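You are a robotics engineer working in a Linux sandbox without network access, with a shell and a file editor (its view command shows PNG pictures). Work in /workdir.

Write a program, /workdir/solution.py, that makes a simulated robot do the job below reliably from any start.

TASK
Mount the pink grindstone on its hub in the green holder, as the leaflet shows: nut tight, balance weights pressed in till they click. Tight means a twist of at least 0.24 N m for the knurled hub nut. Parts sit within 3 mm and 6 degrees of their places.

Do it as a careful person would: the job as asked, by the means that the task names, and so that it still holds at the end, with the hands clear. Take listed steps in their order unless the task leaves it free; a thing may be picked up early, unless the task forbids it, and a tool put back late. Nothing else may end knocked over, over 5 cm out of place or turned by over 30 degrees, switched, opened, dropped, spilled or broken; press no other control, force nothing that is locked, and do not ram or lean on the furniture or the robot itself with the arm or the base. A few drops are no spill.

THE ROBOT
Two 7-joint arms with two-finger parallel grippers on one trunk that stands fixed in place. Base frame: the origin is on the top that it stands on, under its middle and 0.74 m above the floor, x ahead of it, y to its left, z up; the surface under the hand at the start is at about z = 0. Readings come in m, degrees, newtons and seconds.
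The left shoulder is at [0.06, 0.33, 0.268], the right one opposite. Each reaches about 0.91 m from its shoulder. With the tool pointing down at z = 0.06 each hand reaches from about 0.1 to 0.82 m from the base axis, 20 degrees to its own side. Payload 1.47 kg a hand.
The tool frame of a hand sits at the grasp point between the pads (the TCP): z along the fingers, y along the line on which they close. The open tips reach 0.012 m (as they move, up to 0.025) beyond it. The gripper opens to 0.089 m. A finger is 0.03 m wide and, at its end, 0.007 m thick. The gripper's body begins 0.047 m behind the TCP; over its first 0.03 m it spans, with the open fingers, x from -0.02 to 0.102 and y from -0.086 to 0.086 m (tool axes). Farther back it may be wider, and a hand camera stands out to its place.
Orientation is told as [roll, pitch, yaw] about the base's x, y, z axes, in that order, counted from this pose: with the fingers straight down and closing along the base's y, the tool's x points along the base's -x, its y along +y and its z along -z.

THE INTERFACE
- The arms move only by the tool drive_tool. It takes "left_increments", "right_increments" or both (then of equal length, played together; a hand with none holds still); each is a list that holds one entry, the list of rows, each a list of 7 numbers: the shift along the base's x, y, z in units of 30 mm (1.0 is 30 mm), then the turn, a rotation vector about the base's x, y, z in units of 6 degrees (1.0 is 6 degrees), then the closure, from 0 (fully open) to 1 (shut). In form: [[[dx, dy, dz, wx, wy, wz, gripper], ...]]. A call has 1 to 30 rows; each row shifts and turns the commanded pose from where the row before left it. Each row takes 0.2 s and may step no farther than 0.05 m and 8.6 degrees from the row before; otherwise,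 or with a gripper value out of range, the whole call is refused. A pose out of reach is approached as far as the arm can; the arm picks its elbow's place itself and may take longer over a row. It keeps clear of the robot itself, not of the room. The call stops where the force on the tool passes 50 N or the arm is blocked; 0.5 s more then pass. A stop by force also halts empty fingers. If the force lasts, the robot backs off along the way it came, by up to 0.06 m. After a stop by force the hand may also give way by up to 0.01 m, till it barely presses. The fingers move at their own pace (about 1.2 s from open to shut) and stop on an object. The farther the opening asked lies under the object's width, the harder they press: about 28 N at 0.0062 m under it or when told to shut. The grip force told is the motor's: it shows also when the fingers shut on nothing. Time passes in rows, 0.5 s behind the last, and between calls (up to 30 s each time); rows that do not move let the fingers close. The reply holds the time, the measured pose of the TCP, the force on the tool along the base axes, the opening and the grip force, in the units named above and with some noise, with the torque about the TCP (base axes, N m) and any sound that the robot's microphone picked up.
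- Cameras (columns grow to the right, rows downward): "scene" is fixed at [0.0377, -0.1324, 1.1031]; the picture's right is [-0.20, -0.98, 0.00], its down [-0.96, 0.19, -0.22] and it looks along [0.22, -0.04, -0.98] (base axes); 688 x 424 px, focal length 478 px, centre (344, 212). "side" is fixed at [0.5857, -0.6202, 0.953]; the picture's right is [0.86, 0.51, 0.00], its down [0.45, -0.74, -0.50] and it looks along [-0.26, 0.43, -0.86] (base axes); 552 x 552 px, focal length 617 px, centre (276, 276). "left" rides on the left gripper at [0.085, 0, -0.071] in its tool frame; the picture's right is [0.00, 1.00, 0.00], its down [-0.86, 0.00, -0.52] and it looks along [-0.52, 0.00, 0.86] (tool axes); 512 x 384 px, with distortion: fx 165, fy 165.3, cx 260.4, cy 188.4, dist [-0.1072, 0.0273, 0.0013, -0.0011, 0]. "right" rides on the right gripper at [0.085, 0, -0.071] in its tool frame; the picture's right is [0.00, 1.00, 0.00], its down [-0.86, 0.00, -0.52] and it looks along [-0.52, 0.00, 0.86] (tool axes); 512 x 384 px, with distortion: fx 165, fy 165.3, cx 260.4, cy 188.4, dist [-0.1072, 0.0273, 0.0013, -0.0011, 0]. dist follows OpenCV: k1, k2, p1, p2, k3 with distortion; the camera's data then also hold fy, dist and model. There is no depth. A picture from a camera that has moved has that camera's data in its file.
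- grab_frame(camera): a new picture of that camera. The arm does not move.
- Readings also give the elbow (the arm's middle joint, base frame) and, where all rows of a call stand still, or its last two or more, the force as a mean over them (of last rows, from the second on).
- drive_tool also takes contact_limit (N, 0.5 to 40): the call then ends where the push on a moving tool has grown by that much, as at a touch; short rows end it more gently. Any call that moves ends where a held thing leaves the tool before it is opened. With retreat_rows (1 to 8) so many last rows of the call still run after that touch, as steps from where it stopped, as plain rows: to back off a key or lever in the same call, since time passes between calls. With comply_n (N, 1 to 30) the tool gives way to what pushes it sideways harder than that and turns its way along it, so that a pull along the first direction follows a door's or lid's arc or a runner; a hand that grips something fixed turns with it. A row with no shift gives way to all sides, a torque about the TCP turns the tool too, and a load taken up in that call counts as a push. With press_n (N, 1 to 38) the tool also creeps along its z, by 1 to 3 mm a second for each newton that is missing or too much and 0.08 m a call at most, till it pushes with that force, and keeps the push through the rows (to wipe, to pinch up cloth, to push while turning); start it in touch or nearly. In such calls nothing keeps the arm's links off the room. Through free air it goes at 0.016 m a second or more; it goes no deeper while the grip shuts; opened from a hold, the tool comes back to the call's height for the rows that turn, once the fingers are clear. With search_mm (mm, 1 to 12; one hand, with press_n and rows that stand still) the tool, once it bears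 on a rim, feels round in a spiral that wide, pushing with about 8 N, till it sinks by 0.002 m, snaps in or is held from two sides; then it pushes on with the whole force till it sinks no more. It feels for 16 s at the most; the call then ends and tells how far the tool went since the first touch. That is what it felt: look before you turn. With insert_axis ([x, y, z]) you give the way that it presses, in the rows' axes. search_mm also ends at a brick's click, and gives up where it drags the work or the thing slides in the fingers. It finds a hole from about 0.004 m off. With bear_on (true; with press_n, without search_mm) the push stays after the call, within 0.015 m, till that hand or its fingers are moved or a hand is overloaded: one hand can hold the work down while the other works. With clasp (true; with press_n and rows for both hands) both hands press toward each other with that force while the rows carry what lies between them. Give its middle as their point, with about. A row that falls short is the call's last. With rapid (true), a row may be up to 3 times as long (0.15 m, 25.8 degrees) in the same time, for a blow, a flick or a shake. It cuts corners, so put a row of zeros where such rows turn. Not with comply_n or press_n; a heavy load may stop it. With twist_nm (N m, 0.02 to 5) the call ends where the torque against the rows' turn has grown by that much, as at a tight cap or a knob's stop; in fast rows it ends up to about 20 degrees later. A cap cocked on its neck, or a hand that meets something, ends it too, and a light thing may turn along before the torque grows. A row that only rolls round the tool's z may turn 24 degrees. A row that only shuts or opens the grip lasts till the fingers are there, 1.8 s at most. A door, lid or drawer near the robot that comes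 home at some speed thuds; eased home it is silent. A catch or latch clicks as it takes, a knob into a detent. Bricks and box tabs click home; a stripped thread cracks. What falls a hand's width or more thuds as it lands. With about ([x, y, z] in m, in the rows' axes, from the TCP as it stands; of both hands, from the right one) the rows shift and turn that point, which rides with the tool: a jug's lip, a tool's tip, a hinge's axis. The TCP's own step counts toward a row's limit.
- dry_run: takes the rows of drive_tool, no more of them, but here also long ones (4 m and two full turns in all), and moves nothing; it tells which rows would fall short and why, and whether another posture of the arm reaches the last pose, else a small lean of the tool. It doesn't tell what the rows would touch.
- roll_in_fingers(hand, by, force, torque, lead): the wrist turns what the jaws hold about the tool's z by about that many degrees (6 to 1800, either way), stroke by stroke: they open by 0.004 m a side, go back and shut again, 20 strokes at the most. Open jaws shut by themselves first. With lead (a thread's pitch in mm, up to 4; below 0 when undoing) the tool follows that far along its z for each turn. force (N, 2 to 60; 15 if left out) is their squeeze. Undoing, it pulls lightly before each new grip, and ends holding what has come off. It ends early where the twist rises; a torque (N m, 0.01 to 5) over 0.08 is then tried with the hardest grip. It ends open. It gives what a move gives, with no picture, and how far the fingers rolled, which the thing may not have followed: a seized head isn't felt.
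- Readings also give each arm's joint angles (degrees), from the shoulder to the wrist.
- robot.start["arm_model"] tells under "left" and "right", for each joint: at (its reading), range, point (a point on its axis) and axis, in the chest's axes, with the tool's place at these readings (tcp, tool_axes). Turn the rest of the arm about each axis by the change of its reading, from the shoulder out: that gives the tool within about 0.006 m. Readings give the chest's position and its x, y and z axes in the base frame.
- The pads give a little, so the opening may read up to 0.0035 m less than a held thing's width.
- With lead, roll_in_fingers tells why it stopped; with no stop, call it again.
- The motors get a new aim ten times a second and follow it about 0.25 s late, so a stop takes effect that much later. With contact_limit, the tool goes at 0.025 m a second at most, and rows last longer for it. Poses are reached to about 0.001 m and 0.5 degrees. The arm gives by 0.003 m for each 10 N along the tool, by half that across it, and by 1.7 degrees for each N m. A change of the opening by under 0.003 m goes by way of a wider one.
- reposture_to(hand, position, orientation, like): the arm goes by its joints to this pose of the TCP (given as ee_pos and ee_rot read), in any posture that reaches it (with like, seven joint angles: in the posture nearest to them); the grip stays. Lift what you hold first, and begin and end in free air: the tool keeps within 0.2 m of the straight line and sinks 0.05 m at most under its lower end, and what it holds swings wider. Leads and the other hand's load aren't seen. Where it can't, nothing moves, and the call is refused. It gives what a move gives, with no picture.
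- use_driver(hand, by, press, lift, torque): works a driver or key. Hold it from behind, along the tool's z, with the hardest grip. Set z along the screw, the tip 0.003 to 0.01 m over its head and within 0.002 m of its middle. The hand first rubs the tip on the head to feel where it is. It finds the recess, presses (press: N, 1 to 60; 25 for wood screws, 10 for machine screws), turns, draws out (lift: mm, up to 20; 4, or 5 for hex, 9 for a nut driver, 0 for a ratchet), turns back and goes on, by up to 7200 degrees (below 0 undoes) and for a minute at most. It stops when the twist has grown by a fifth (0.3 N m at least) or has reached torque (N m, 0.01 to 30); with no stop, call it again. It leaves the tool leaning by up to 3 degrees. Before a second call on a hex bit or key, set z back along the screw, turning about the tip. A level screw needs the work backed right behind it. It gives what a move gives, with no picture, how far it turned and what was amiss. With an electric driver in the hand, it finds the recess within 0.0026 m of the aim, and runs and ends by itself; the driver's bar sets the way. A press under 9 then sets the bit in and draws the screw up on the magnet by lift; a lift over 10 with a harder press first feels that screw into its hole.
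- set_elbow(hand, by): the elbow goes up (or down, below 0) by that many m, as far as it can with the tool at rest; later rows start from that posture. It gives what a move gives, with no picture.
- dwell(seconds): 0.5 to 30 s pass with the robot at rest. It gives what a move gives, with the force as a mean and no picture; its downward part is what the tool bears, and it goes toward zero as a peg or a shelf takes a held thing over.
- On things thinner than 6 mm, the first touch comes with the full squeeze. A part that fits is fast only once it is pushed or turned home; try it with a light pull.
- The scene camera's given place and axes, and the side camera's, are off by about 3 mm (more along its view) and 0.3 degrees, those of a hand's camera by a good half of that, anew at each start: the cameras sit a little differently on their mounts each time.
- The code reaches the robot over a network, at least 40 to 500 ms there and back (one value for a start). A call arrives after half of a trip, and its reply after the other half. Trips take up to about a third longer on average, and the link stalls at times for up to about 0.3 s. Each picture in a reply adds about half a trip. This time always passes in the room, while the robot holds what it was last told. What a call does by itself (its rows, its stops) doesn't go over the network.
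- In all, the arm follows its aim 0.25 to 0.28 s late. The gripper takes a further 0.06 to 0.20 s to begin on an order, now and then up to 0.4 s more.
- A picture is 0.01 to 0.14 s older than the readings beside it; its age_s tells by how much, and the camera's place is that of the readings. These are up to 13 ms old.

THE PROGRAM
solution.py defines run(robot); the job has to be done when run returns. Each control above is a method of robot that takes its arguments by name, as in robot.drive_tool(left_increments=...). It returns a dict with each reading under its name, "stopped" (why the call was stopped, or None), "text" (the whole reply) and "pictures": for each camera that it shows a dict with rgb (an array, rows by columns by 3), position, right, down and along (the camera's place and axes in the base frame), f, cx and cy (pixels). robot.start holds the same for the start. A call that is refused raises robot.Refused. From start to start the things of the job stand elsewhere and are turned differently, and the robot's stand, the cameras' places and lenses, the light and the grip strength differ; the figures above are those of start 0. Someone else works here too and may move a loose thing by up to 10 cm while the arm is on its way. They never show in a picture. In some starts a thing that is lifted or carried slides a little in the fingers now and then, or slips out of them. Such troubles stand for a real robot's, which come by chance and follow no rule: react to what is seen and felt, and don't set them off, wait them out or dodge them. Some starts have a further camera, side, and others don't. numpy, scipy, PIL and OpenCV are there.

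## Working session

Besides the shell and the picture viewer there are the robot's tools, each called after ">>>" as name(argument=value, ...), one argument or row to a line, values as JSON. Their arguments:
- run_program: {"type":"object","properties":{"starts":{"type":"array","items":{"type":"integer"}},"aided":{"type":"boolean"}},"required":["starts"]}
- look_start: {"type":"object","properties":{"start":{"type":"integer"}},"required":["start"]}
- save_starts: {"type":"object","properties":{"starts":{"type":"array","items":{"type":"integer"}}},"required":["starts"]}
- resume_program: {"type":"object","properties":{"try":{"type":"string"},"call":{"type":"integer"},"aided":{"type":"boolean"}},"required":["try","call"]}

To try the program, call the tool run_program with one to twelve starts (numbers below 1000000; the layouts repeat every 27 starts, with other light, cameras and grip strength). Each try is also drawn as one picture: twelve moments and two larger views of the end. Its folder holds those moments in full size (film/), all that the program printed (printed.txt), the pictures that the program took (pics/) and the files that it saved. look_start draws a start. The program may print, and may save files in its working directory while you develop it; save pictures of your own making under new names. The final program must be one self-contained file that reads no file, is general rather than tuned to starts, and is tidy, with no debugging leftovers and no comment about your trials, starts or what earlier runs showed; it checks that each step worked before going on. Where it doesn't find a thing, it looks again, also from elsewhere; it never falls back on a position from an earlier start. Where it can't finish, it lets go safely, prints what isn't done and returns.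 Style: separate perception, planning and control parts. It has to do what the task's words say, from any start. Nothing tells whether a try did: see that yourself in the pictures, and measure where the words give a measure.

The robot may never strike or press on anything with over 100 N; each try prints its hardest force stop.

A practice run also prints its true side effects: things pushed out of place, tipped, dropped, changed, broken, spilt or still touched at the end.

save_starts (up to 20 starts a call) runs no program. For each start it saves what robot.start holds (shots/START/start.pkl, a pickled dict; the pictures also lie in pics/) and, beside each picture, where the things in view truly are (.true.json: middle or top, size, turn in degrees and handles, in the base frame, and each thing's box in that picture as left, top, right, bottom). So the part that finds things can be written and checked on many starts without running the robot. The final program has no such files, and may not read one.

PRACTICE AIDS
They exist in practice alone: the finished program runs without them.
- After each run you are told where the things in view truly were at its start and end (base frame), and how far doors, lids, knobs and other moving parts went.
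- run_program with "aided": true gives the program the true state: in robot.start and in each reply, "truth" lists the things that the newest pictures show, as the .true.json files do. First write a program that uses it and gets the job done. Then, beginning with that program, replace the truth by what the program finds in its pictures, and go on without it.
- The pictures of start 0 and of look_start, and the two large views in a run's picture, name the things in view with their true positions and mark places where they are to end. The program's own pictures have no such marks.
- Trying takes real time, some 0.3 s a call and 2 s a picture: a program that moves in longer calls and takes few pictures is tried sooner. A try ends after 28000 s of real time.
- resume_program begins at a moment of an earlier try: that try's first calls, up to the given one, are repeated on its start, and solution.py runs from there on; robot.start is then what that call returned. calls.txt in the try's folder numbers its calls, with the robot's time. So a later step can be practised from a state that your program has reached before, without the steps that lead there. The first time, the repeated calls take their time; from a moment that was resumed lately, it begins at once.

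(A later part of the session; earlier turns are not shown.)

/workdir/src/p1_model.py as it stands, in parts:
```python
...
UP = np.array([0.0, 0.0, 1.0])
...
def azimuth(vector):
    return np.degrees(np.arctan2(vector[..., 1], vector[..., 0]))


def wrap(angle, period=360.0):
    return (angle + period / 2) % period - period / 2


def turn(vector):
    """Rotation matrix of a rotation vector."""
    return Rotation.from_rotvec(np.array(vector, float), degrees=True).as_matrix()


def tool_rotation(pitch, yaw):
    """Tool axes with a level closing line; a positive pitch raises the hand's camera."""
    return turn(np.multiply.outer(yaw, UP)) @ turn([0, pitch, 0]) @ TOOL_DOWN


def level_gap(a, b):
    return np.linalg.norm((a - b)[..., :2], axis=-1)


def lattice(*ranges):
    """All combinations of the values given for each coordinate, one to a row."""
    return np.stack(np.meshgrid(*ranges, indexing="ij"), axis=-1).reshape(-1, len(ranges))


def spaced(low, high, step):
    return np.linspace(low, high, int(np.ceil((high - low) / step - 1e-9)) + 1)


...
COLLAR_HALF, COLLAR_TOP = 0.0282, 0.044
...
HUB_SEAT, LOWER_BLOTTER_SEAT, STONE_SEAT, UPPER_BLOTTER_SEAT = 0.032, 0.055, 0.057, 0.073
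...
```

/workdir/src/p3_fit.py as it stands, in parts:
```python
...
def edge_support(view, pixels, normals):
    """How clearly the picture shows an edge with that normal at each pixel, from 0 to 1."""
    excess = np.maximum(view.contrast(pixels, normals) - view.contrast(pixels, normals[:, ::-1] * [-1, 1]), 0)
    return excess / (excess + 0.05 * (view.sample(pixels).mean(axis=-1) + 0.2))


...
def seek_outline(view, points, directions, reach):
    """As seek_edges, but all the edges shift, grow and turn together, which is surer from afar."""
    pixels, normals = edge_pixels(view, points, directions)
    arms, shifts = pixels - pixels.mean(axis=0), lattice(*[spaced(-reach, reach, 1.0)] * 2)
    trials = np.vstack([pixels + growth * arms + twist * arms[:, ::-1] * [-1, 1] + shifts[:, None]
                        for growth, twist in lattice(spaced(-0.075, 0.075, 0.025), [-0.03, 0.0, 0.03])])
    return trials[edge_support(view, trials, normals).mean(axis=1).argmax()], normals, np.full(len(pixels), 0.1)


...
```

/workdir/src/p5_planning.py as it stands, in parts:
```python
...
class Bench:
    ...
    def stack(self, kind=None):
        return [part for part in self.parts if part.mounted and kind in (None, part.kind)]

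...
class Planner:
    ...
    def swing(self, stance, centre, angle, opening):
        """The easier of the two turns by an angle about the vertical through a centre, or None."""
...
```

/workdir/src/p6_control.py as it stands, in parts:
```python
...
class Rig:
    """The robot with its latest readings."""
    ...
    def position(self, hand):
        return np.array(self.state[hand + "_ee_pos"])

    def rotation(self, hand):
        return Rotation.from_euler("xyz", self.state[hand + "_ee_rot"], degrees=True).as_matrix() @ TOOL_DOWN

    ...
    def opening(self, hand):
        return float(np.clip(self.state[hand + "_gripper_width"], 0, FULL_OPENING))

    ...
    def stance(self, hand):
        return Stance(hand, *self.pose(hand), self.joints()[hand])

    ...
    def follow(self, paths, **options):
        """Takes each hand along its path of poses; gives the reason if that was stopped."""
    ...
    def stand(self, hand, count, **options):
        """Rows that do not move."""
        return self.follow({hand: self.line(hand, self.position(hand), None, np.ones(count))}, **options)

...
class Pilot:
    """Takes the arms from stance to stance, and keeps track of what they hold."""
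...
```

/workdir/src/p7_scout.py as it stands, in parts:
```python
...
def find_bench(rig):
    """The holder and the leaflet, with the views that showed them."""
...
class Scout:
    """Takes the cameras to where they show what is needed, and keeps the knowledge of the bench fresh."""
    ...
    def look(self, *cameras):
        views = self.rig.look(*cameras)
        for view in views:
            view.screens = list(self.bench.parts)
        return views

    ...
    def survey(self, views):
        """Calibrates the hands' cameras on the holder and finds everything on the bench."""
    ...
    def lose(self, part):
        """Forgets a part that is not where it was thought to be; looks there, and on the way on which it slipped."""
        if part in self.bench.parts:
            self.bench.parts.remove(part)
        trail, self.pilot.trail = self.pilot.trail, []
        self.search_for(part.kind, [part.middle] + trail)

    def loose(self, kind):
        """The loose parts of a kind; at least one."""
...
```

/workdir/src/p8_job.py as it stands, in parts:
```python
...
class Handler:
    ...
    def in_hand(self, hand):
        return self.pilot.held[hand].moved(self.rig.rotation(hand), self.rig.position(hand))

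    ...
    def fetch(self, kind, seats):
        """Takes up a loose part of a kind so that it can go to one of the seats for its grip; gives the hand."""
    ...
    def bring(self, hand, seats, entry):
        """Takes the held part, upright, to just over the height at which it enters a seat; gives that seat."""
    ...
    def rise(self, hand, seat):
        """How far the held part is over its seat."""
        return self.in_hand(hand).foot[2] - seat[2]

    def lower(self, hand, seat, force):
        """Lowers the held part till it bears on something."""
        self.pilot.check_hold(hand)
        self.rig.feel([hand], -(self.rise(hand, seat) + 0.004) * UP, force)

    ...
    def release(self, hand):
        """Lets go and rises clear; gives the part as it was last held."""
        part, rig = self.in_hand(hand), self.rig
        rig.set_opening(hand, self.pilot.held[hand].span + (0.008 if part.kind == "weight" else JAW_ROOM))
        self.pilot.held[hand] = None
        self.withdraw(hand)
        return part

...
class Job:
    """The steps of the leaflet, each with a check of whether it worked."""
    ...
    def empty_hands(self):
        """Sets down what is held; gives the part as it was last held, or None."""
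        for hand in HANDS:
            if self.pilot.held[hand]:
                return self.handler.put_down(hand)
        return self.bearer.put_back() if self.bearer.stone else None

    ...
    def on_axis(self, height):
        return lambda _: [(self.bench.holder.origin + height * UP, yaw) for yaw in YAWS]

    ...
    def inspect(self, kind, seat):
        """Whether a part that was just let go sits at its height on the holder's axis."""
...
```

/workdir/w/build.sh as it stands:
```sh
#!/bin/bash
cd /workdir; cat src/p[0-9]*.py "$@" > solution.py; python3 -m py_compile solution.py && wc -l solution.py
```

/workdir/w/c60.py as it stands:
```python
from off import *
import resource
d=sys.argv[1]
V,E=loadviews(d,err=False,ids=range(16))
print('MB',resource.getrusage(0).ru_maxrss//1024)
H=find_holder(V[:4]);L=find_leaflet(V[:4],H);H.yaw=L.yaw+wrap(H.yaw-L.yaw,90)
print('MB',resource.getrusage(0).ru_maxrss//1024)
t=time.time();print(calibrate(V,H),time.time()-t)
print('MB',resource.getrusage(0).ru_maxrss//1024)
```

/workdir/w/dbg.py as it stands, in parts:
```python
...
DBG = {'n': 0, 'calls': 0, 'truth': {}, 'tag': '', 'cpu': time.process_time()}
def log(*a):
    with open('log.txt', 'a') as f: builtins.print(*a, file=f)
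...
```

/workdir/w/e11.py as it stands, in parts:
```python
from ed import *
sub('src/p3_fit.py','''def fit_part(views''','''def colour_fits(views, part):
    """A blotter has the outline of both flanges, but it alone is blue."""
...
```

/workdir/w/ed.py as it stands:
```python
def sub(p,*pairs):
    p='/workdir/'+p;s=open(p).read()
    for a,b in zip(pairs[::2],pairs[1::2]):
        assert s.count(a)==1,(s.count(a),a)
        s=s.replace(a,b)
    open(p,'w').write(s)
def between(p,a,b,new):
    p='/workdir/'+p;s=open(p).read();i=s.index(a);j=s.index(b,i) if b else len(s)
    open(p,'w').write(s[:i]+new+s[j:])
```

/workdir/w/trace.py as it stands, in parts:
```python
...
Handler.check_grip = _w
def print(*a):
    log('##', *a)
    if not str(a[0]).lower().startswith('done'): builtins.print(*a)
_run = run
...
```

```bash
cd /workdir/w; cat > e91.py <<'EOF'
from ed import *
sub('src/p3_fit.py', '''    trials = np.vstack([pixels + growth * arms + twist * arms[:, ::-1] * [-1, 1] + shifts[:, None]
                        for growth, twist in lattice(spaced(-0.075, 0.075, 0.025), [-0.03, 0.0, 0.03])])
    return trials[edge_support(view, trials, normals).mean(axis=1).argmax()], normals, np.full(len(pixels), 0.1)
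''', '''    forms = [pixels + growth * arms + twist * arms[:, ::-1] * [-1, 1]
             for growth, twist in lattice(spaced(-0.075, 0.075, 0.025), [-0.03, 0.0, 0.03])]
    scores = np.array([edge_support(view, form + shifts[:, None], normals).mean(axis=1) for form in forms])
    form, shift = np.unravel_index(scores.argmax(), scores.shape)
    return forms[form] + shifts[shift], normals, np.full(len(pixels), 0.1)
''')
sub('w/trace.py', '''def print(*a):
    log('##', *a)
''', '''import resource
def print(*a):
    log('##', *a)
    log('   MEM', resource.getrusage(0).ru_maxrss // 1024, 'cpu %.0f' % resource.getrusage(0).ru_utime)
''')
EOF
python3 e91.py; OMP_NUM_THREADS=1 python3 c60.py /workdir/runs/041_start133; cd ..; for s in 126 127 160; do echo == $s; awk '/>> grasp .*hub/{p=1} /## Done: hub/{exit} p' runs/041_start$s/log.txt | cut -c1-190 | grep -v "view\|dwell\|SHARE" | head -42 | tail -30; done
```

```text
MB 157
MB 183
(Place(origin=array([ 0.357, -0.173,  0.   ]), yaw=np.float64(45.05070139273069)), {'left': array([-0.002,  0.   , -0.   ,  0.008,  0.109,  0.357]), 'right': array([-0.001,  0.   , -0.006, -0.128, -0.066,  0.057])}, np.float64(0.7457569009066677)) 7.847931385040283
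MB 183
== 126
   HELD hub moved [ 0. -0. -0.] pitch 0.0 -> 0.0 before: ERR [-0.   0.8 -0.5] tilt 0 yaw -32.0
    104.5 drive r contact_limit=6 [ 356.5 -173.3  112.2] [0.1, 0.1, -120.0] F [0.1, -0.3, -4.0] Mz -0.03 w 0.0248 23.5  
   FIT check_grip hub [ 357.  -172.9   58. ] ax [-0.1 -0. ] s0.52 ERR [-0.   0.1  0.5] tilt 0 yaw -32.0
   HELD hub moved [ 0. -0. -0.] pitch 0.0 -> 0.0 before: ERR [-0.   0.1  0.5] tilt 0 yaw -32.0
    108.1 drive r contact_limit=6 [ 357.4 -172.3  102.6] [0.0, 0.0, -120.0] F [0.0, -0.3, -4.1] Mz 0.0 w 0.0248 23.6  
<< rise 0.0164
    109.6 drive r contact_limit=5 [ 357.3 -172.4   99. ] [-0.1, -0.1, -120.0] F [-0.7, 0.4, -3.5] Mz 0.0 w 0.0248 24.0  STOP stopped in row 5 (right hand): the force on the tool changed by a
<< rise 0.0128
    118.7 drive r press_n=6 twist_nm=0.15 [ 356.  -171.9   96.1] [-0.2, -0.1, -20.3] F [-2.8, -1.6, 3.3] Mz -0.08 w 0.0248 22.5  
    121.2 drive r press_n=6 [ 356.  -171.9   96.1] [-0.2, -0.2, -20.2] F [-2.5, -0.5, 2.0] Mz -0.04 w 0.0244 22.6  
<< rise 0.0099
    125.6 drive r  [ 355.8 -172.   174.6] [-0.1, -0.1, -20.2] F [0.1, -0.2, -4.9] Mz -0.02 w 0.0244 22.8  
    126.7 repos r  [ 356.8 -172.6  177. ] [-0.1, 0.0, -30.0] F [-0.7, -0.1, -4.5] Mz 0.03 w 0.0244 22.7 dq1 
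   FIT check_grip hub [ 357.2 -173.   123.1] ax [0.  0.1] s0.40 ERR [ 0.2  0.1 -0.4] tilt 14 yaw 50.0
   HELD hub moved [-0. -0.  0.] pitch 0.0 -> 0.0 before: ERR [ 0.2  0.1 -0.4] tilt 14 yaw 50.0
    132.1 drive r contact_limit=6 [ 357.  -172.8  112.2] [-0.1, 0.0, -30.0] F [0.5, 0.5, -4.1] Mz -0.02 w 0.0244 22.6  
   FIT check_grip hub [ 357.3 -173.    58.2] ax [0.  0.1] s0.40 ERR [ 0.3  0.1 -0.3] tilt 14 yaw 50.0
   HELD hub moved [-0.  0.  0.] pitch 0.0 -> 0.0 before: ERR [ 0.3  0.1 -0.3] tilt 14 yaw 50.0
    135.0 drive r contact_limit=6 [ 356.6 -172.9  102.4] [0.0, 0.0, -30.0] F [0.2, 0.1, -3.8] Mz 0.01 w 0.0244 22.9  
<< rise 0.0162
    136.8 drive r contact_limit=5 [ 356.2 -173.4   96.4] [-0.1, 0.0, -30.0] F [-0.1, 0.1, -3.0] Mz 0.01 w 0.0244 23.0  STOP stopped in row 6 (right hand): the force on the tool changed by as
<< rise 0.0102
    138.4 drive r press_n=6 twist_nm=0.15 [ 356.  -173.5   96. ] [-0.2, -0.1, -40.5] F [0.1, 0.7, -3.4] Mz -0.01 w 0.0244 23.0  STOP stopped in row 4 (right hand): the torque grew by the amo
    141.0 drive r press_n=6 [ 355.9 -173.1   95.8] [-0.4, -0.2, -40.5] F [-2.1, -0.1, 2.2] Mz -0.01 w 0.0244 22.8  
>> release [right]
    142.6 drive r  [ 355.9 -173.2   95.8] [-0.4, -0.2, -40.5] F [0.2, 0.2, 0.8] Mz -0.04 w 0.0393 0.1  
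    144.2 drive r  [ 356.1 -173.5  108.8] [-0.3, -0.2, -40.5] F [0.0, 1.0, -0.3] Mz 0.02 w 0.0393 0.1  
    145.8 drive r  [ 356.4 -173.8  152.7] [-0.3, -0.2, -40.5] F [-0.4, 0.6, 0.0] Mz -0.01 w 0.0393 0.1  
<< release hub [ 356.1 -173.8   41.6] ax [0.1 0.4]
>> inspect [hub; 0.0320]
== 127
      > head pan, tilt: [-8.0, 63.2]
     98.9 drive l  [ 97.  -74.4 177.7] [0.0, 0.0, 120.2] F [0.0, -0.4, -3.8] Mz -0.01 w 0.0247 24.8  
      > head pan, tilt: [-8.0, 63.2]
<< grasp True
    101.2 repos l  [ 285.7 -172.9  177.8] [0.1, 0.2, 134.8] F [0.3, 0.4, -4.2] Mz -0.01 w 0.0247 24.5 dq1 
      > head pan, tilt: [-8.0, 63.2]
      > head pan, tilt: [-8.0, 63.2]
   FIT check_grip hub [ 285.8 -173.1  123.3] ax [0.  0.1] s0.49 ERR [ 0.8 -0.  -0.2] tilt 0 yaw -60.0
   HELD hub moved [ 0. -0. -0.] pitch 0.0 -> -0.0 before: ERR [ 0.8 -0.  -0.2] tilt 0 yaw -60.0
    107.7 drive l contact_limit=6 [ 287.1 -172.6  112.2] [0.1, 0.1, 135.3] F [-0.5, 0.6, -4.0] Mz 0.03 w 0.0247 24.7  
      > head pan, tilt: [-8.0, 63.2]
    108.9 drive l contact_limit=6 [ 286.8 -173.4  112.6] [-0.4, -0.2, 134.8] F [0.8, 0.3, -4.9] Mz 0.01 w 0.0247 24.6  
      > head pan, tilt: [-8.0, 63.2]
      > head pan, tilt: [-8.0, 63.2]
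   FIT check_grip hub [ 287.1 -173.3   58.5] ax [-0.1 -0.4] s0.49 ERR [ 0.  -0.5 -0. ] tilt 0 yaw -60.0
   HELD hub moved [0. 0. 0.] pitch -0.0 -> 0.0 before: ERR [ 0.  -0.5 -0. ] tilt 0 yaw -60.0
    112.1 drive l contact_limit=6 [ 285.7 -173.7  101.8] [0.1, 0.1, 135.3] F [-0.8, -0.3, -4.2] Mz 0.0 w 0.0247 25.0  
      > head pan, tilt: [-8.0, 63.2]
    113.3 drive l contact_limit=6 [ 285.5 -173.3  102.6] [0.1, 0.1, 134.8] F [0.2, -0.5, -4.3] Mz 0.01 w 0.0247 24.6  
      > head pan, tilt: [-8.0, 63.2]
<< rise 0.0163
    115.2 drive l contact_limit=5 [ 286.5 -173.2   98.5] [0.1, 0.1, 134.8] F [-0.2, -0.7, -2.4] Mz -0.02 w 0.0247 24.3  STOP stopped in row 6 (left hand): the force on the tool changed by as
      > head pan, tilt: [-8.0, 63.2]
<< rise 0.0122
    122.0 drive l press_n=6 twist_nm=0.15 [ 285.7 -172.5   96.6] [0.6, -0.2, 44.8] F [0.8, -0.3, -2.1] Mz 0.02 w 0.0245 24.0  STOP stopped in row 28 (left hand): the torque grew by the amoun
      > head pan, tilt: [-8.0, 63.2]
    124.7 drive l press_n=6 [ 285.8 -172.6   96.6] [0.7, -0.2, 45.0] F [0.8, 0.3, -0.3] Mz 0.04 w 0.0245 24.0  
      > head pan, tilt: [-8.0, 63.2]
>> release [left]
    126.8 drive l  [ 285.8 -172.6   96.6] [0.7, -0.1, 44.9] F [0.3, -1.2, 0.1] Mz -0.02 w 0.0393 0.1  
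== 160
   FIT check_grip hub [ 356.3 -173.4  123.1] ax [-0.1 -0.1] s0.44 ERR [1.2 0.6 0.6] tilt 0 yaw -168.0
   HELD hub moved [-0.  0.  0.] pitch -30.0 -> -30.0 before: ERR [1.2 0.6 0.6] tilt 0 yaw -168.0
    106.8 drive r contact_limit=6 [ 363.2 -170.7  115.8] [0.0, -29.9, -149.9] F [-0.2, -1.0, -4.0] Mz -0.01 w 0.0247 23.2  
    108.0 drive r contact_limit=6 [ 361.5 -169.9  115.7] [0.0, -29.9, -149.9] F [0.3, -0.8, -3.5] Mz 0.0 w 0.0247 23.0  
   FIT check_grip hub [ 356.8 -172.7   58.5] ax [-0.1 -0.1] s0.45 ERR [ 0.7  0.3 -0. ] tilt 0 yaw -168.0
   HELD hub moved [-0.  0. -0.] pitch -30.0 -> -30.0 before: ERR [ 0.7  0.3 -0. ] tilt 0 yaw -168.0
    110.9 drive r contact_limit=6 [ 361.6 -170.7  104.1] [0.1, -30.5, -150.5] F [-1.0, -0.9, -3.7] Mz 0.02 w 0.0247 23.3  
    112.1 drive r contact_limit=6 [ 362.4 -171.   105.7] [0.0, -29.7, -149.9] F [-0.8, 0.1, -4.1] Mz -0.01 w 0.0247 23.0  
    113.4 drive r contact_limit=6 [ 361.9 -169.4  105.2] [0.0, -29.8, -149.9] F [-0.6, -0.5, -4.1] Mz 0.01 w 0.0247 23.4  
<< rise 0.0160
    114.8 drive r contact_limit=5 [ 361.1 -169.6  102.2] [0.0, -29.8, -149.9] F [-0.6, 0.6, -2.9] Mz 0.0 w 0.0247 23.3  STOP stopped in row 4 (right hand): the force on the tool changed by a
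<< rise 0.0130
    120.6 drive r press_n=6 twist_nm=0.15 [ 362.1 -176.4   99.4] [-0.4, -30.0, 136.0] F [1.5, 0.3, -3.0] Mz 0.02 w 0.0244 22.3  STOP stopped in row 24 (right hand): the torque grew by the am
    123.2 drive r press_n=6 [ 362.2 -176.5   99.3] [-0.4, -30.1, 136.0] F [-1.3, -1.2, 2.6] Mz 0.05 w 0.0244 22.5  
>> release [right]
    124.9 drive r  [ 362.1 -176.5   99.3] [-0.4, -30.0, 135.9] F [-1.0, 0.2, -0.7] Mz -0.01 w 0.039 0.1  
    126.5 drive r  [ 368.5 -181.5  112.6] [-0.4, -30.0, 135.9] F [0.8, -1.2, 0.7] Mz -0.03 w 0.039 0.1  
    128.1 drive r  [ 369.  -182.5  152.3] [-0.5, -30.0, 135.9] F [-0.1, 0.2, 0.6] Mz 0.0 w 0.039 0.1  
<< release hub [ 358.3 -172.2   42.1] ax [-0.2 -0.3]
>> inspect [hub; 0.0320]
    129.4 repos r  [ 310.8 -187.2  154.7] [-0.2, 0.1, 165.9] F [0.5, -0.5, -0.9] Mz 0.01 w 0.039 0.1 dq0 
    132.6 repos r  [ 310.2 -185.9  154.1] [-0.1, -0.1, -134.0] F [0.5, -0.6, 0.3] Mz -0.02 w 0.039 0.1 dq1 
   FIT inspect hub [ 352.4 -166.9   41.8] ax [ 8.8 -8.9] s0.65 ERR [ 0.7 -0.3 -1.5] tilt 12 yaw 125.0
<< inspect False
    137.6 drive l  [238.9 265.6 387.9] [0.2, 0.0, 160.1] F [0.2, 0.9, 1.0] Mz -0.02 w 0.0388 0.1  
    139.8 repos r  [ 267.  -503.1  308.6] [0.0, 0.0, 139.9] F [-0.1, -0.4, 0.0] Mz 0.0 w 0.039 0.1 dq1 
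    142.6 repos l  [ 373.7 -188.2  174.9] [3.2, -12.3, 119.6] F [-0.1, -0.2, 0.1] Mz 0.03 w 0.0388 0.0 dq1 
>> grasp [hub [ 352.4 -166.9   41.8] ax [ 8.8 -8.9]; left [ 373. -188.  176.] yaw 120 pitch -12 c0.7; hub [-0.   0.  53.9] ax [0. 0.]]
   FIT confirm hub [ 351.9 -165.5   41.8] ax [ 8.4 -9.3] s0.72 ERR [-0.1  0.9 -1.5] tilt 12 yaw 125.0
    145.4 drive l  [ 368.9 -183.9  148. ] [3.3, -12.3, 119.1] F [-0.1, -0.4, -1.0] Mz 0.0 w 0.0388 0.1  
```

```bash
cd /workdir; for r in 030 031 032 033 035 036 037 038 040 041; do python3 w/sm.py $r 2>/dev/null | cut -d'|' -f1 | grep '!inspect' | sed "s/^/$r /" | cut -c1-220; done; grep -n '"hub"' src/p1_model.py; sed -n '/^class Shape/,/^class Part/p' src/p1_model.py; grep -n "HUB_SEAT\|COLLAR" src/p1_model.py
```

```text
035 55 hu:l-15 {DROP hub 0.69 [0.34 0.1  0.2 ]} (thud) {the hub slipped out of the left hand.} search_near !inspect set_aside hu:l-41 search_near {the hub is no longer where it was seen.} hu:l34 
035 56 hu:l0 {DROP hub 0.42 [ 0.38 -0.06  0.18]} {the hub slipped out of the left hand.} search_near !inspect search_bench search_near search_near search_near search_near search_near search_near search_near search_near R
036 55 hu:l-15 {DROP hub 0.69 [0.34 0.1  0.2 ]} (thud) {the hub slipped out of the left hand.} search_near !inspect hu:l0 
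036 56 hu:l0 {DROP hub over [ 0.33 -0.07  0.18]} {the hub slipped out of the left hand.} search_near !inspect search_bench search_near search_near search_near search_near search_near search_near search_near set_aside !se
036 62 hu:l0 {DROP hub 0.71 [0.41 0.07 0.19]} (thud) {the hub slipped out of the left hand.} search_near !inspect hu:l0 
036 65 search_bench hu:r0 {DROP hub 0.35 [0.35 0.04 0.19]} (thud) {the hub slipped out of the right hand.} search_near search_near !inspect hu:l15 !inspect hu:l0 
037 66 hu:r-30 {DROP hub 0.97 [ 0.35 -0.17  0.18]} {the hub slipped out of the right hand.} !inspect hu:l-0 
037 67 hu:l-15 {DROP hub over [ 0.33 -0.08  0.18]} {the hub slipped out of the left hand.} search_near !inspect search_bench set_aside nudge search_near {no hand could take up the hub at [-0.024 -0.082  0.021].} set_asid
037 69 hu:l0 {DROP hub over [ 0.36 -0.17  0.18]} {the hub slipped out of the left hand.} search_near !inspect search_bench set_aside nudge search_near {no hand could take up the hub at [ 0.306 -0.369  0.021].} set_aside 
037 70 hu:r15 {DROP hub 0.84 [ 0.32 -0.08  0.2 ]} (thud) {the hub slipped out of the right hand.} search_near !inspect set_aside nudge search_near REF REF REF REF REF feel_way REF REF REF REF REF feel_way {no hand could 
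037 72 hu:r0 search_near {the hub is no longer where it was seen.} hu:l15 {DROP hub 0.64 [ 0.34 -0.24  0.18]} (thud) {the hub slipped out of the left hand.} search_near search_near !inspect search_bench search_near set_a
038 100 hu:l0 slid6 !inspect hu:l7 
040 125 hu:l0 !inspect hu:l20 
040 133 search_bench hu:r-30 slid3 search_near !inspect search_bench search_near search_near search_near search_near search_near search_near search_near search_near search_near search_near search_near search_near search_
040 160 hu:r-30 !inspect hu:l-12 {the hub slipped out of the left hand.} 
040 176 hu:l0 (thud) {the hub slipped out of the left hand.} search_near !inspect hu:l0 
041 100 hu:l0 {the hub slipped out of the left hand.} search_near hu:l0 !inspect hu:l-13 
041 126 hu:r0 !inspect hu:l17 
041 127 hu:l0 !inspect hu:l12 
041 160 hu:r-30 !inspect hu:l-12 
111:    "hub": Shape(((0.0165, 0.0, 0.012), (0.029, 0.012, 0.023), (0.0125, 0.023, 0.049),
119:COUNTS = {"stone": 1, "blotter": 2, "flange": 1, "hub": 1, "nut": 1, "weight": 3}
130:SPIGOT_TOP, STUD_TOP = (HUB_SEAT + section[2] for section in SHAPES["hub"].sections[2:])
class Shape:
    """A turned part: its sections as (radius, bottom, top) from the foot up, and its bore's radius.

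    `gripped` is the section that the fingers hold; `toppled` are the leans at which it rests if it falls over.
    """
    sections: tuple
    bore: float = 0.0
    gripped: int = 0
    toppled: tuple = ()

    @property
    def radius(self):
        return max(section[0] for section in self.sections)

    @property
    def height(self):
        return self.sections[-1][2]

    @property
    def grip_width(self):
        return 2 * self.sections[self.gripped][0]

    def rest_height(self, lean):
        """How high the middle of the foot is over the lowest point."""
        sine, cosine = np.sin(np.radians(lean)), np.cos(np.radians(lean))
        return max(radius * sine - height * cosine for radius, *ends in self.sections for height in ends)


SHAPES = {
    "hub": Shape(((0.0165, 0.0, 0.012), (0.029, 0.012, 0.023), (0.0125, 0.023, 0.049),
                  (0.006, 0.049, 0.069)), gripped=2, toppled=(35, 90, 116)),
    "blotter": Shape(((0.029, 0.0, 0.002),), bore=0.013),
    "stone": Shape(((0.075, 0.0, 0.016),), bore=0.013),
    "flange": Shape(((0.029, 0.0, 0.012),), bore=0.013),
    "nut": Shape(((0.0145, 0.0, 0.018),), bore=0.0063, toppled=(90,)),
    "weight": Shape(((0.003, 0.0, 0.006), (0.006, 0.006, 0.023)), gripped=1, toppled=(90,)),
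}
COUNTS = {"stone": 1, "blotter": 2, "flange": 1, "hub": 1, "nut": 1, "weight": 3}
STAND_HEIGHTS = {"stone": 0.030, "blotter": 0.020}

PLATE_HALF, PLATE_TOP = 0.055, 0.010
COLLAR_HALF, COLLAR_TOP = 0.0282, 0.044
HOLE_CIRCLE = 0.022
THREAD_LEAD_MM = 1.75

# Heights of the parts' feet in the finished stack.
HUB_SEAT, LOWER_BLOTTER_SEAT, STONE_SEAT, UPPER_BLOTTER_SEAT = 0.032, 0.055, 0.057, 0.073
FLANGE_SEAT, NUT_SEAT, NUT_START, WEIGHT_SEAT = 0.0743, 0.0863, 0.096, 0.079
SPIGOT_TOP, STUD_TOP = (HUB_SEAT + section[2] for section in SHAPES["hub"].sections[2:])

LEAFLET_WIDTH, LEAFLET_LENGTH, LEAFLET_SLOPE = 0.42, 0.305, 60.5
# The bench top around the holder: towards the wall behind the leaflet, and to the left.
BENCH_DEPTH, BENCH_WIDTH = (-0.38, 0.45), (-0.60, 0.64)


@dataclass(eq=False)
class Part:
123:COLLAR_HALF, COLLAR_TOP = 0.0282, 0.044
128:HUB_SEAT, LOWER_BLOTTER_SEAT, STONE_SEAT, UPPER_BLOTTER_SEAT = 0.032, 0.055, 0.057, 0.073
130:SPIGOT_TOP, STUD_TOP = (HUB_SEAT + section[2] for section in SHAPES["hub"].sections[2:])
```

```bash
cd /workdir; cat w/dbg.py; sed -n '/def swing/,/^    def /p' src/p5_planning.py; sed -n '/def placings/,/^    def /p' src/p5_planning.py; sed -n '/^class Part/,/^class Place/p' src/p1_model.py | head -90
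```

```text
# ---- development wrapper ----
import pickle, time, traceback, builtins
np.set_printoptions(precision=4, suppress=True, linewidth=220)
DBG = {'n': 0, 'calls': 0, 'truth': {}, 'tag': '', 'cpu': time.process_time()}
def log(*a):
    with open('log.txt', 'a') as f: builtins.print(*a, file=f)
def print(*a):
    log('##', *a); builtins.print(*a)
_call, _view = Rig.call, Rig.view
def _where():
    return '/'.join(f.name for f in traceback.extract_stack() if f.name not in ('run', '<module>', '_dview', '_where', 'look', '<listcomp>', '<lambda>', '_w', 'main', '_dcall') and 'solution' in f.filename)
def _dcall(self, control, **a):
    cpu = time.process_time() - DBG['cpu']
    if cpu > 3: log('   cpu %.1f' % cpu)
    try:
        r = _call(self, control, **a)
    except self.robot.Refused as e:
        log('   REFUSED', control, a if control != 'drive_tool' else '', str(e)[:300]); raise
    finally: DBG['cpu'] = time.process_time()
    DBG['calls'] += 1
    if control == 'grab_frame':
        DBG['truth'] = r.get('truth')
        return r
    hs = [h for h in HANDS if h + '_increments' in a or a.get('hand') == h]
    if hs: DBG['hs'] = hs
    for h in DBG.get('hs', []):
        log(f"   {r['time_s']:6.1f} {control[:5]} {h[0]}", ' '.join(f'{k}={v}' for k, v in a.items() if not k.endswith('ments') and k not in ('hand', 'position', 'orientation', 'like', 'about', 'insert_axis', 'seconds')),
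              (np.array(r[h + '_ee_pos']) * 1000).round(1), r[h + '_ee_rot'], 'F', r[h + '_contact_force'], 'Mz', r[h + '_moment'][2], 'w', r[h + '_gripper_width'], r[h + '_gripper_force'],
              ('dq%.0f' % np.abs(np.array(a['like']) - r[h + '_joint angles']).max()) if 'like' in a else '', 'STOP ' + r['stopped'][:160] if r['stopped'] else '')
    for l in r['text'].split('\n'):
        if l and not l.startswith(('left_', 'right_', 'chest', 'time_s', 'stopped')) and 'joints allow' not in l: log('      >', l[:250])
    return r
def _dview(self, camera, picture):
    v = _view(self, camera, picture)
    truth = DBG['truth'] if DBG['calls'] else self.robot.start.get('truth')
    v.id = DBG['n']; DBG['n'] += 1; v.truth = truth
    p = {k: x for k, x in picture.items() if k != 'rgb'}; p['png'] = cv2.imencode('.png', picture['rgb'])[1].tobytes()
    p['position'] = v.given_origin; p.update(zip(CAMERA_AXES, v.given_axes))
    tag = DBG['tag'] or _where()
    pickle.dump(dict(camera=camera, picture=p, links=v.links, hands=v.hands, colour=v.bench_colour, error=self.mount_errors.get(camera), truth=truth, tag=tag, time=self.state['time_s']), open(f'v{v.id:03d}.pkl', 'wb'))
    log(f'   view {v.id} {camera} {tag}')
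    return v
Rig.call, Rig.view = _dcall, _dview
KIND = {'wheel hub': 'hub', 'blue card blotter': 'blotter', 'pink grindstone': 'stone', 'outer flange': 'flange', 'knurled hub nut': 'nut', 'brass balance weight': 'weight'}
def truepart(t):
    k = KIND[t['name']]; c = np.array(t['centre'])
    if t['tilt'] > 45:
        ax = heading(float(t['yaw']) - 90); return Part(k, c - ax * SHAPES[k].height / 2, ax)
    return Part(k, np.array([c[0], c[1], t['foot_top_z'][0]]))
    def swing(self, stance, centre, angle, opening):
        """The easier of the two turns by an angle about the vertical through a centre, or None."""
        boxes, obstacles, costs = hand_boxes(opening, opening + JAW_ROOM), self.obstacles_round_stack(), {}
        for whole in (angle, -angle):
            joints, costs[whole] = stance.joints[None], 0.0
            for rotation in turn(np.outer(np.linspace(0, whole, 8), UP))[:, None]:
                pose = centre + rotation @ (stance.position - centre), rotation @ stance.rotation
                joints, strain = self.chains[stance.hand].solve(*pose, joints)
                room = self.clearance(stance.hand, *pose, joints, boxes, obstacles)
                costs[whole] = max(costs[whole], (strain + crowding(room))[0])
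        best = min(costs, key=costs.get)
        return best if costs[best] < 6 else None

    def outlooks(self, hand, eyes, pitches, opening, yaws=YAWS):
    def placings(self, hand, held, seats):
        """Stances above the seats (foot and tool yaw) from which a held part can be set down upright."""
        feet, yaws = (np.array(column) for column in zip(*seats))
        rotations, width = tool_rotation(pitch_of(held), yaws), held.span
        return self.stances(hand, feet - rotations @ held.foot, rotations, carried(feet) - feet,
                            hand_boxes(width, width + JAW_ROOM), self.obstacles_round_stack())

    def pickings(self, hand, part, held):
class Part:
    """Where a part is believed to be: the middle of its foot and its axis from there.

    `span` is its width between the fingers that hold it.
    """
    kind: str
    foot: np.ndarray
    axis: np.ndarray = field(default_factory=UP.copy)
    mounted: bool = False
    span: float = 0.0

    @property
    def shape(self):
        return SHAPES[self.kind]

    @property
    def middle(self):
        return self.foot + self.axis * self.shape.height / 2

    @property
    def lean(self):
        return np.degrees(np.arctan2(level_gap(self.axis, 0), self.axis[2]))

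    @property
    def lying(self):
        return self.lean > 45

    @property
    def on_stand(self):
        return self.lean < 8 and abs(self.foot[2] - STAND_HEIGHTS.get(self.kind, np.inf)) < 0.004

    @property
    def fallen(self):
        return self.lying or (self.kind in STAND_HEIGHTS and not self.on_stand)

    @property
    def ground(self):
        """The height of its lowest point."""
        return self.foot[2] - self.shape.rest_height(self.lean)

    @property
    def frame(self):
        """The least rotation that takes the base's z to the part's axis."""
        return turn(heading(azimuth(self.axis) + 90) * self.lean)

    def moved(self, rotation, shift):
        return replace(self, foot=rotation @ self.foot + shift, axis=rotation @ self.axis)

    def flipped(self):
        """The part with its two ends swapped."""
        return replace(self, foot=self.foot + self.shape.height * self.axis, axis=-self.axis)

    def seen_from(self, rotation, origin):
        """The part in the axes of a tool."""
        return self.moved(rotation.T, -rotation.T @ origin)


@dataclass
class Place:
```

```bash
cd /workdir; cat > w/hubexp.py <<'EOF'

VARIANTS = [dict(touch=5, press=6, rows=30, twist=0.15, back=0, end=6),
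            dict(touch=3, press=3, rows=60, twist=0.08, back=0, end=3),
            dict(touch=3, press=1.5, rows=60, twist=0.08, back=0, end=3),
            dict(touch=3, press=3, rows=120, twist=0.08, back=0, end=3)]
def run(robot):
    rig = Rig(robot)
    bench, views = find_bench(rig)
    job = Job(Scout(Pilot(rig, Planner(rig.chains, bench))))
    job.scout.survey(views)
    rng = np.random.default_rng(int(abs(rig.position('left')[0] * 1e4 + bench.holder.origin[0] * 1e7)))
    handler = job.handler
    for n in range(20):
        k = n % len(VARIANTS); V = VARIANTS[k]
        try:
            hub = job.scout.loose('hub')[0]; cocked = hub.lean
            hand = handler.fetch('hub', job.on_axis(HUB_SEAT))
            yaw = azimuth(rig.rotation(hand)[:, 1]) - 90 + rng.uniform(-45, 45)
            seats = lambda _: [(bench.holder.origin + HUB_SEAT * UP, yaw + q) for q in (0, 90, 180, 270)]
            job.pilot.held[hand].foot[0] += rng.normal() * 0.0005
            seat = handler.bring(hand, seats, COLLAR_TOP)
            job.scout.look(hand)
            T = [t for t in DBG['truth'] if t['name'] == 'wheel hub'][0]
            err = (np.array(T['centre']) - handler.in_hand(hand).middle) @ tool_rotation(0.0, np.array([azimuth(rig.rotation(hand)[:, 1]) - 90]))[0]
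            handler.lower(hand, seat, V['touch'])
            angle = job.planner.swing(rig.stance(hand), seat, 100.0, rig.opening(hand))
            caught, y0, r0 = None, azimuth(rig.rotation(hand)[:, 1]), handler.rise(hand, seat)
            if r0 > 0.004 and angle:
                turns = turn(np.outer(np.linspace(0, angle, V['rows'] + 1)[1:], UP))
                P, R = seat + turns @ (rig.position(hand) - seat), turns @ rig.rotation(hand)
                caught = rig.follow({hand: (P, R)}, press_n=V['press'], insert_axis=[0, 0, -1], twist_nm=V['twist'])
                r1 = handler.rise(hand, seat)
                rig.stand(hand, 10, press_n=V['end'], insert_axis=[0, 0, -1])
            else: r1 = r0
            r2, swung = handler.rise(hand, seat), abs(wrap(azimuth(rig.rotation(hand)[:, 1]) - y0))
            need = ((bench.holder.yaw - T['yaw']) * np.sign(angle or 1)) % 90
            job.scout.look(hand)
            T2 = [t for t in DBG['truth'] if t['name'] == 'wheel hub'][0]
            handler.release(hand)
            ok = job.inspect('hub', HUB_SEAT)
            log('EXP', k, int(ok), 'err %.1f %.1f' % (err[0] * 1e3, err[1] * 1e3), 'tilt0', T['tilt'], 'need %.0f swung %.0f' % (need, swung), 'caught', int(bool(caught)),
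                'rise %.1f %.1f %.1f' % (r0 * 1e3, r1 * 1e3, r2 * 1e3), 'tilt', T2['tilt'], 'cocked %.0f' % cocked)
            for p in bench.stack('hub'): p.mounted = False
        except Setback as s:
            log('## Setback', s)
            part = job.empty_hands()
            if part is not None:
                if level_gap(part.foot, bench.holder.origin) > 0.03: job.scout.lose(part)
                else:
                    job.inspect('hub', HUB_SEAT)
                    for p in bench.stack('hub'): p.mounted = False
        except Trouble as t:
            log('## Trouble', t); break
    log('   MEM', resource.getrusage(0).ru_maxrss // 1024)
EOF
w/build.sh w/dbg.py w/trace.py w/hubexp.py; grep -n "class Setback\|class Trouble" -A2 src/p1_model.py; sed -n '/^def tool_rotation/,/^def /p' src/p1_model.py
```

```text
2700 solution.py
28:class Trouble(Exception):
29-    """The job cannot go on; the message tells what was seen or felt."""
30-
--
32:class Setback(Trouble):
33-    """A step did not work, but may be tried again."""
34-
def tool_rotation(pitch, yaw):
    """Tool axes with a level closing line; a positive pitch raises the hand's camera."""
    return turn(np.multiply.outer(yaw, UP)) @ turn([0, pitch, 0]) @ TOOL_DOWN


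def level_gap(a, b):
```

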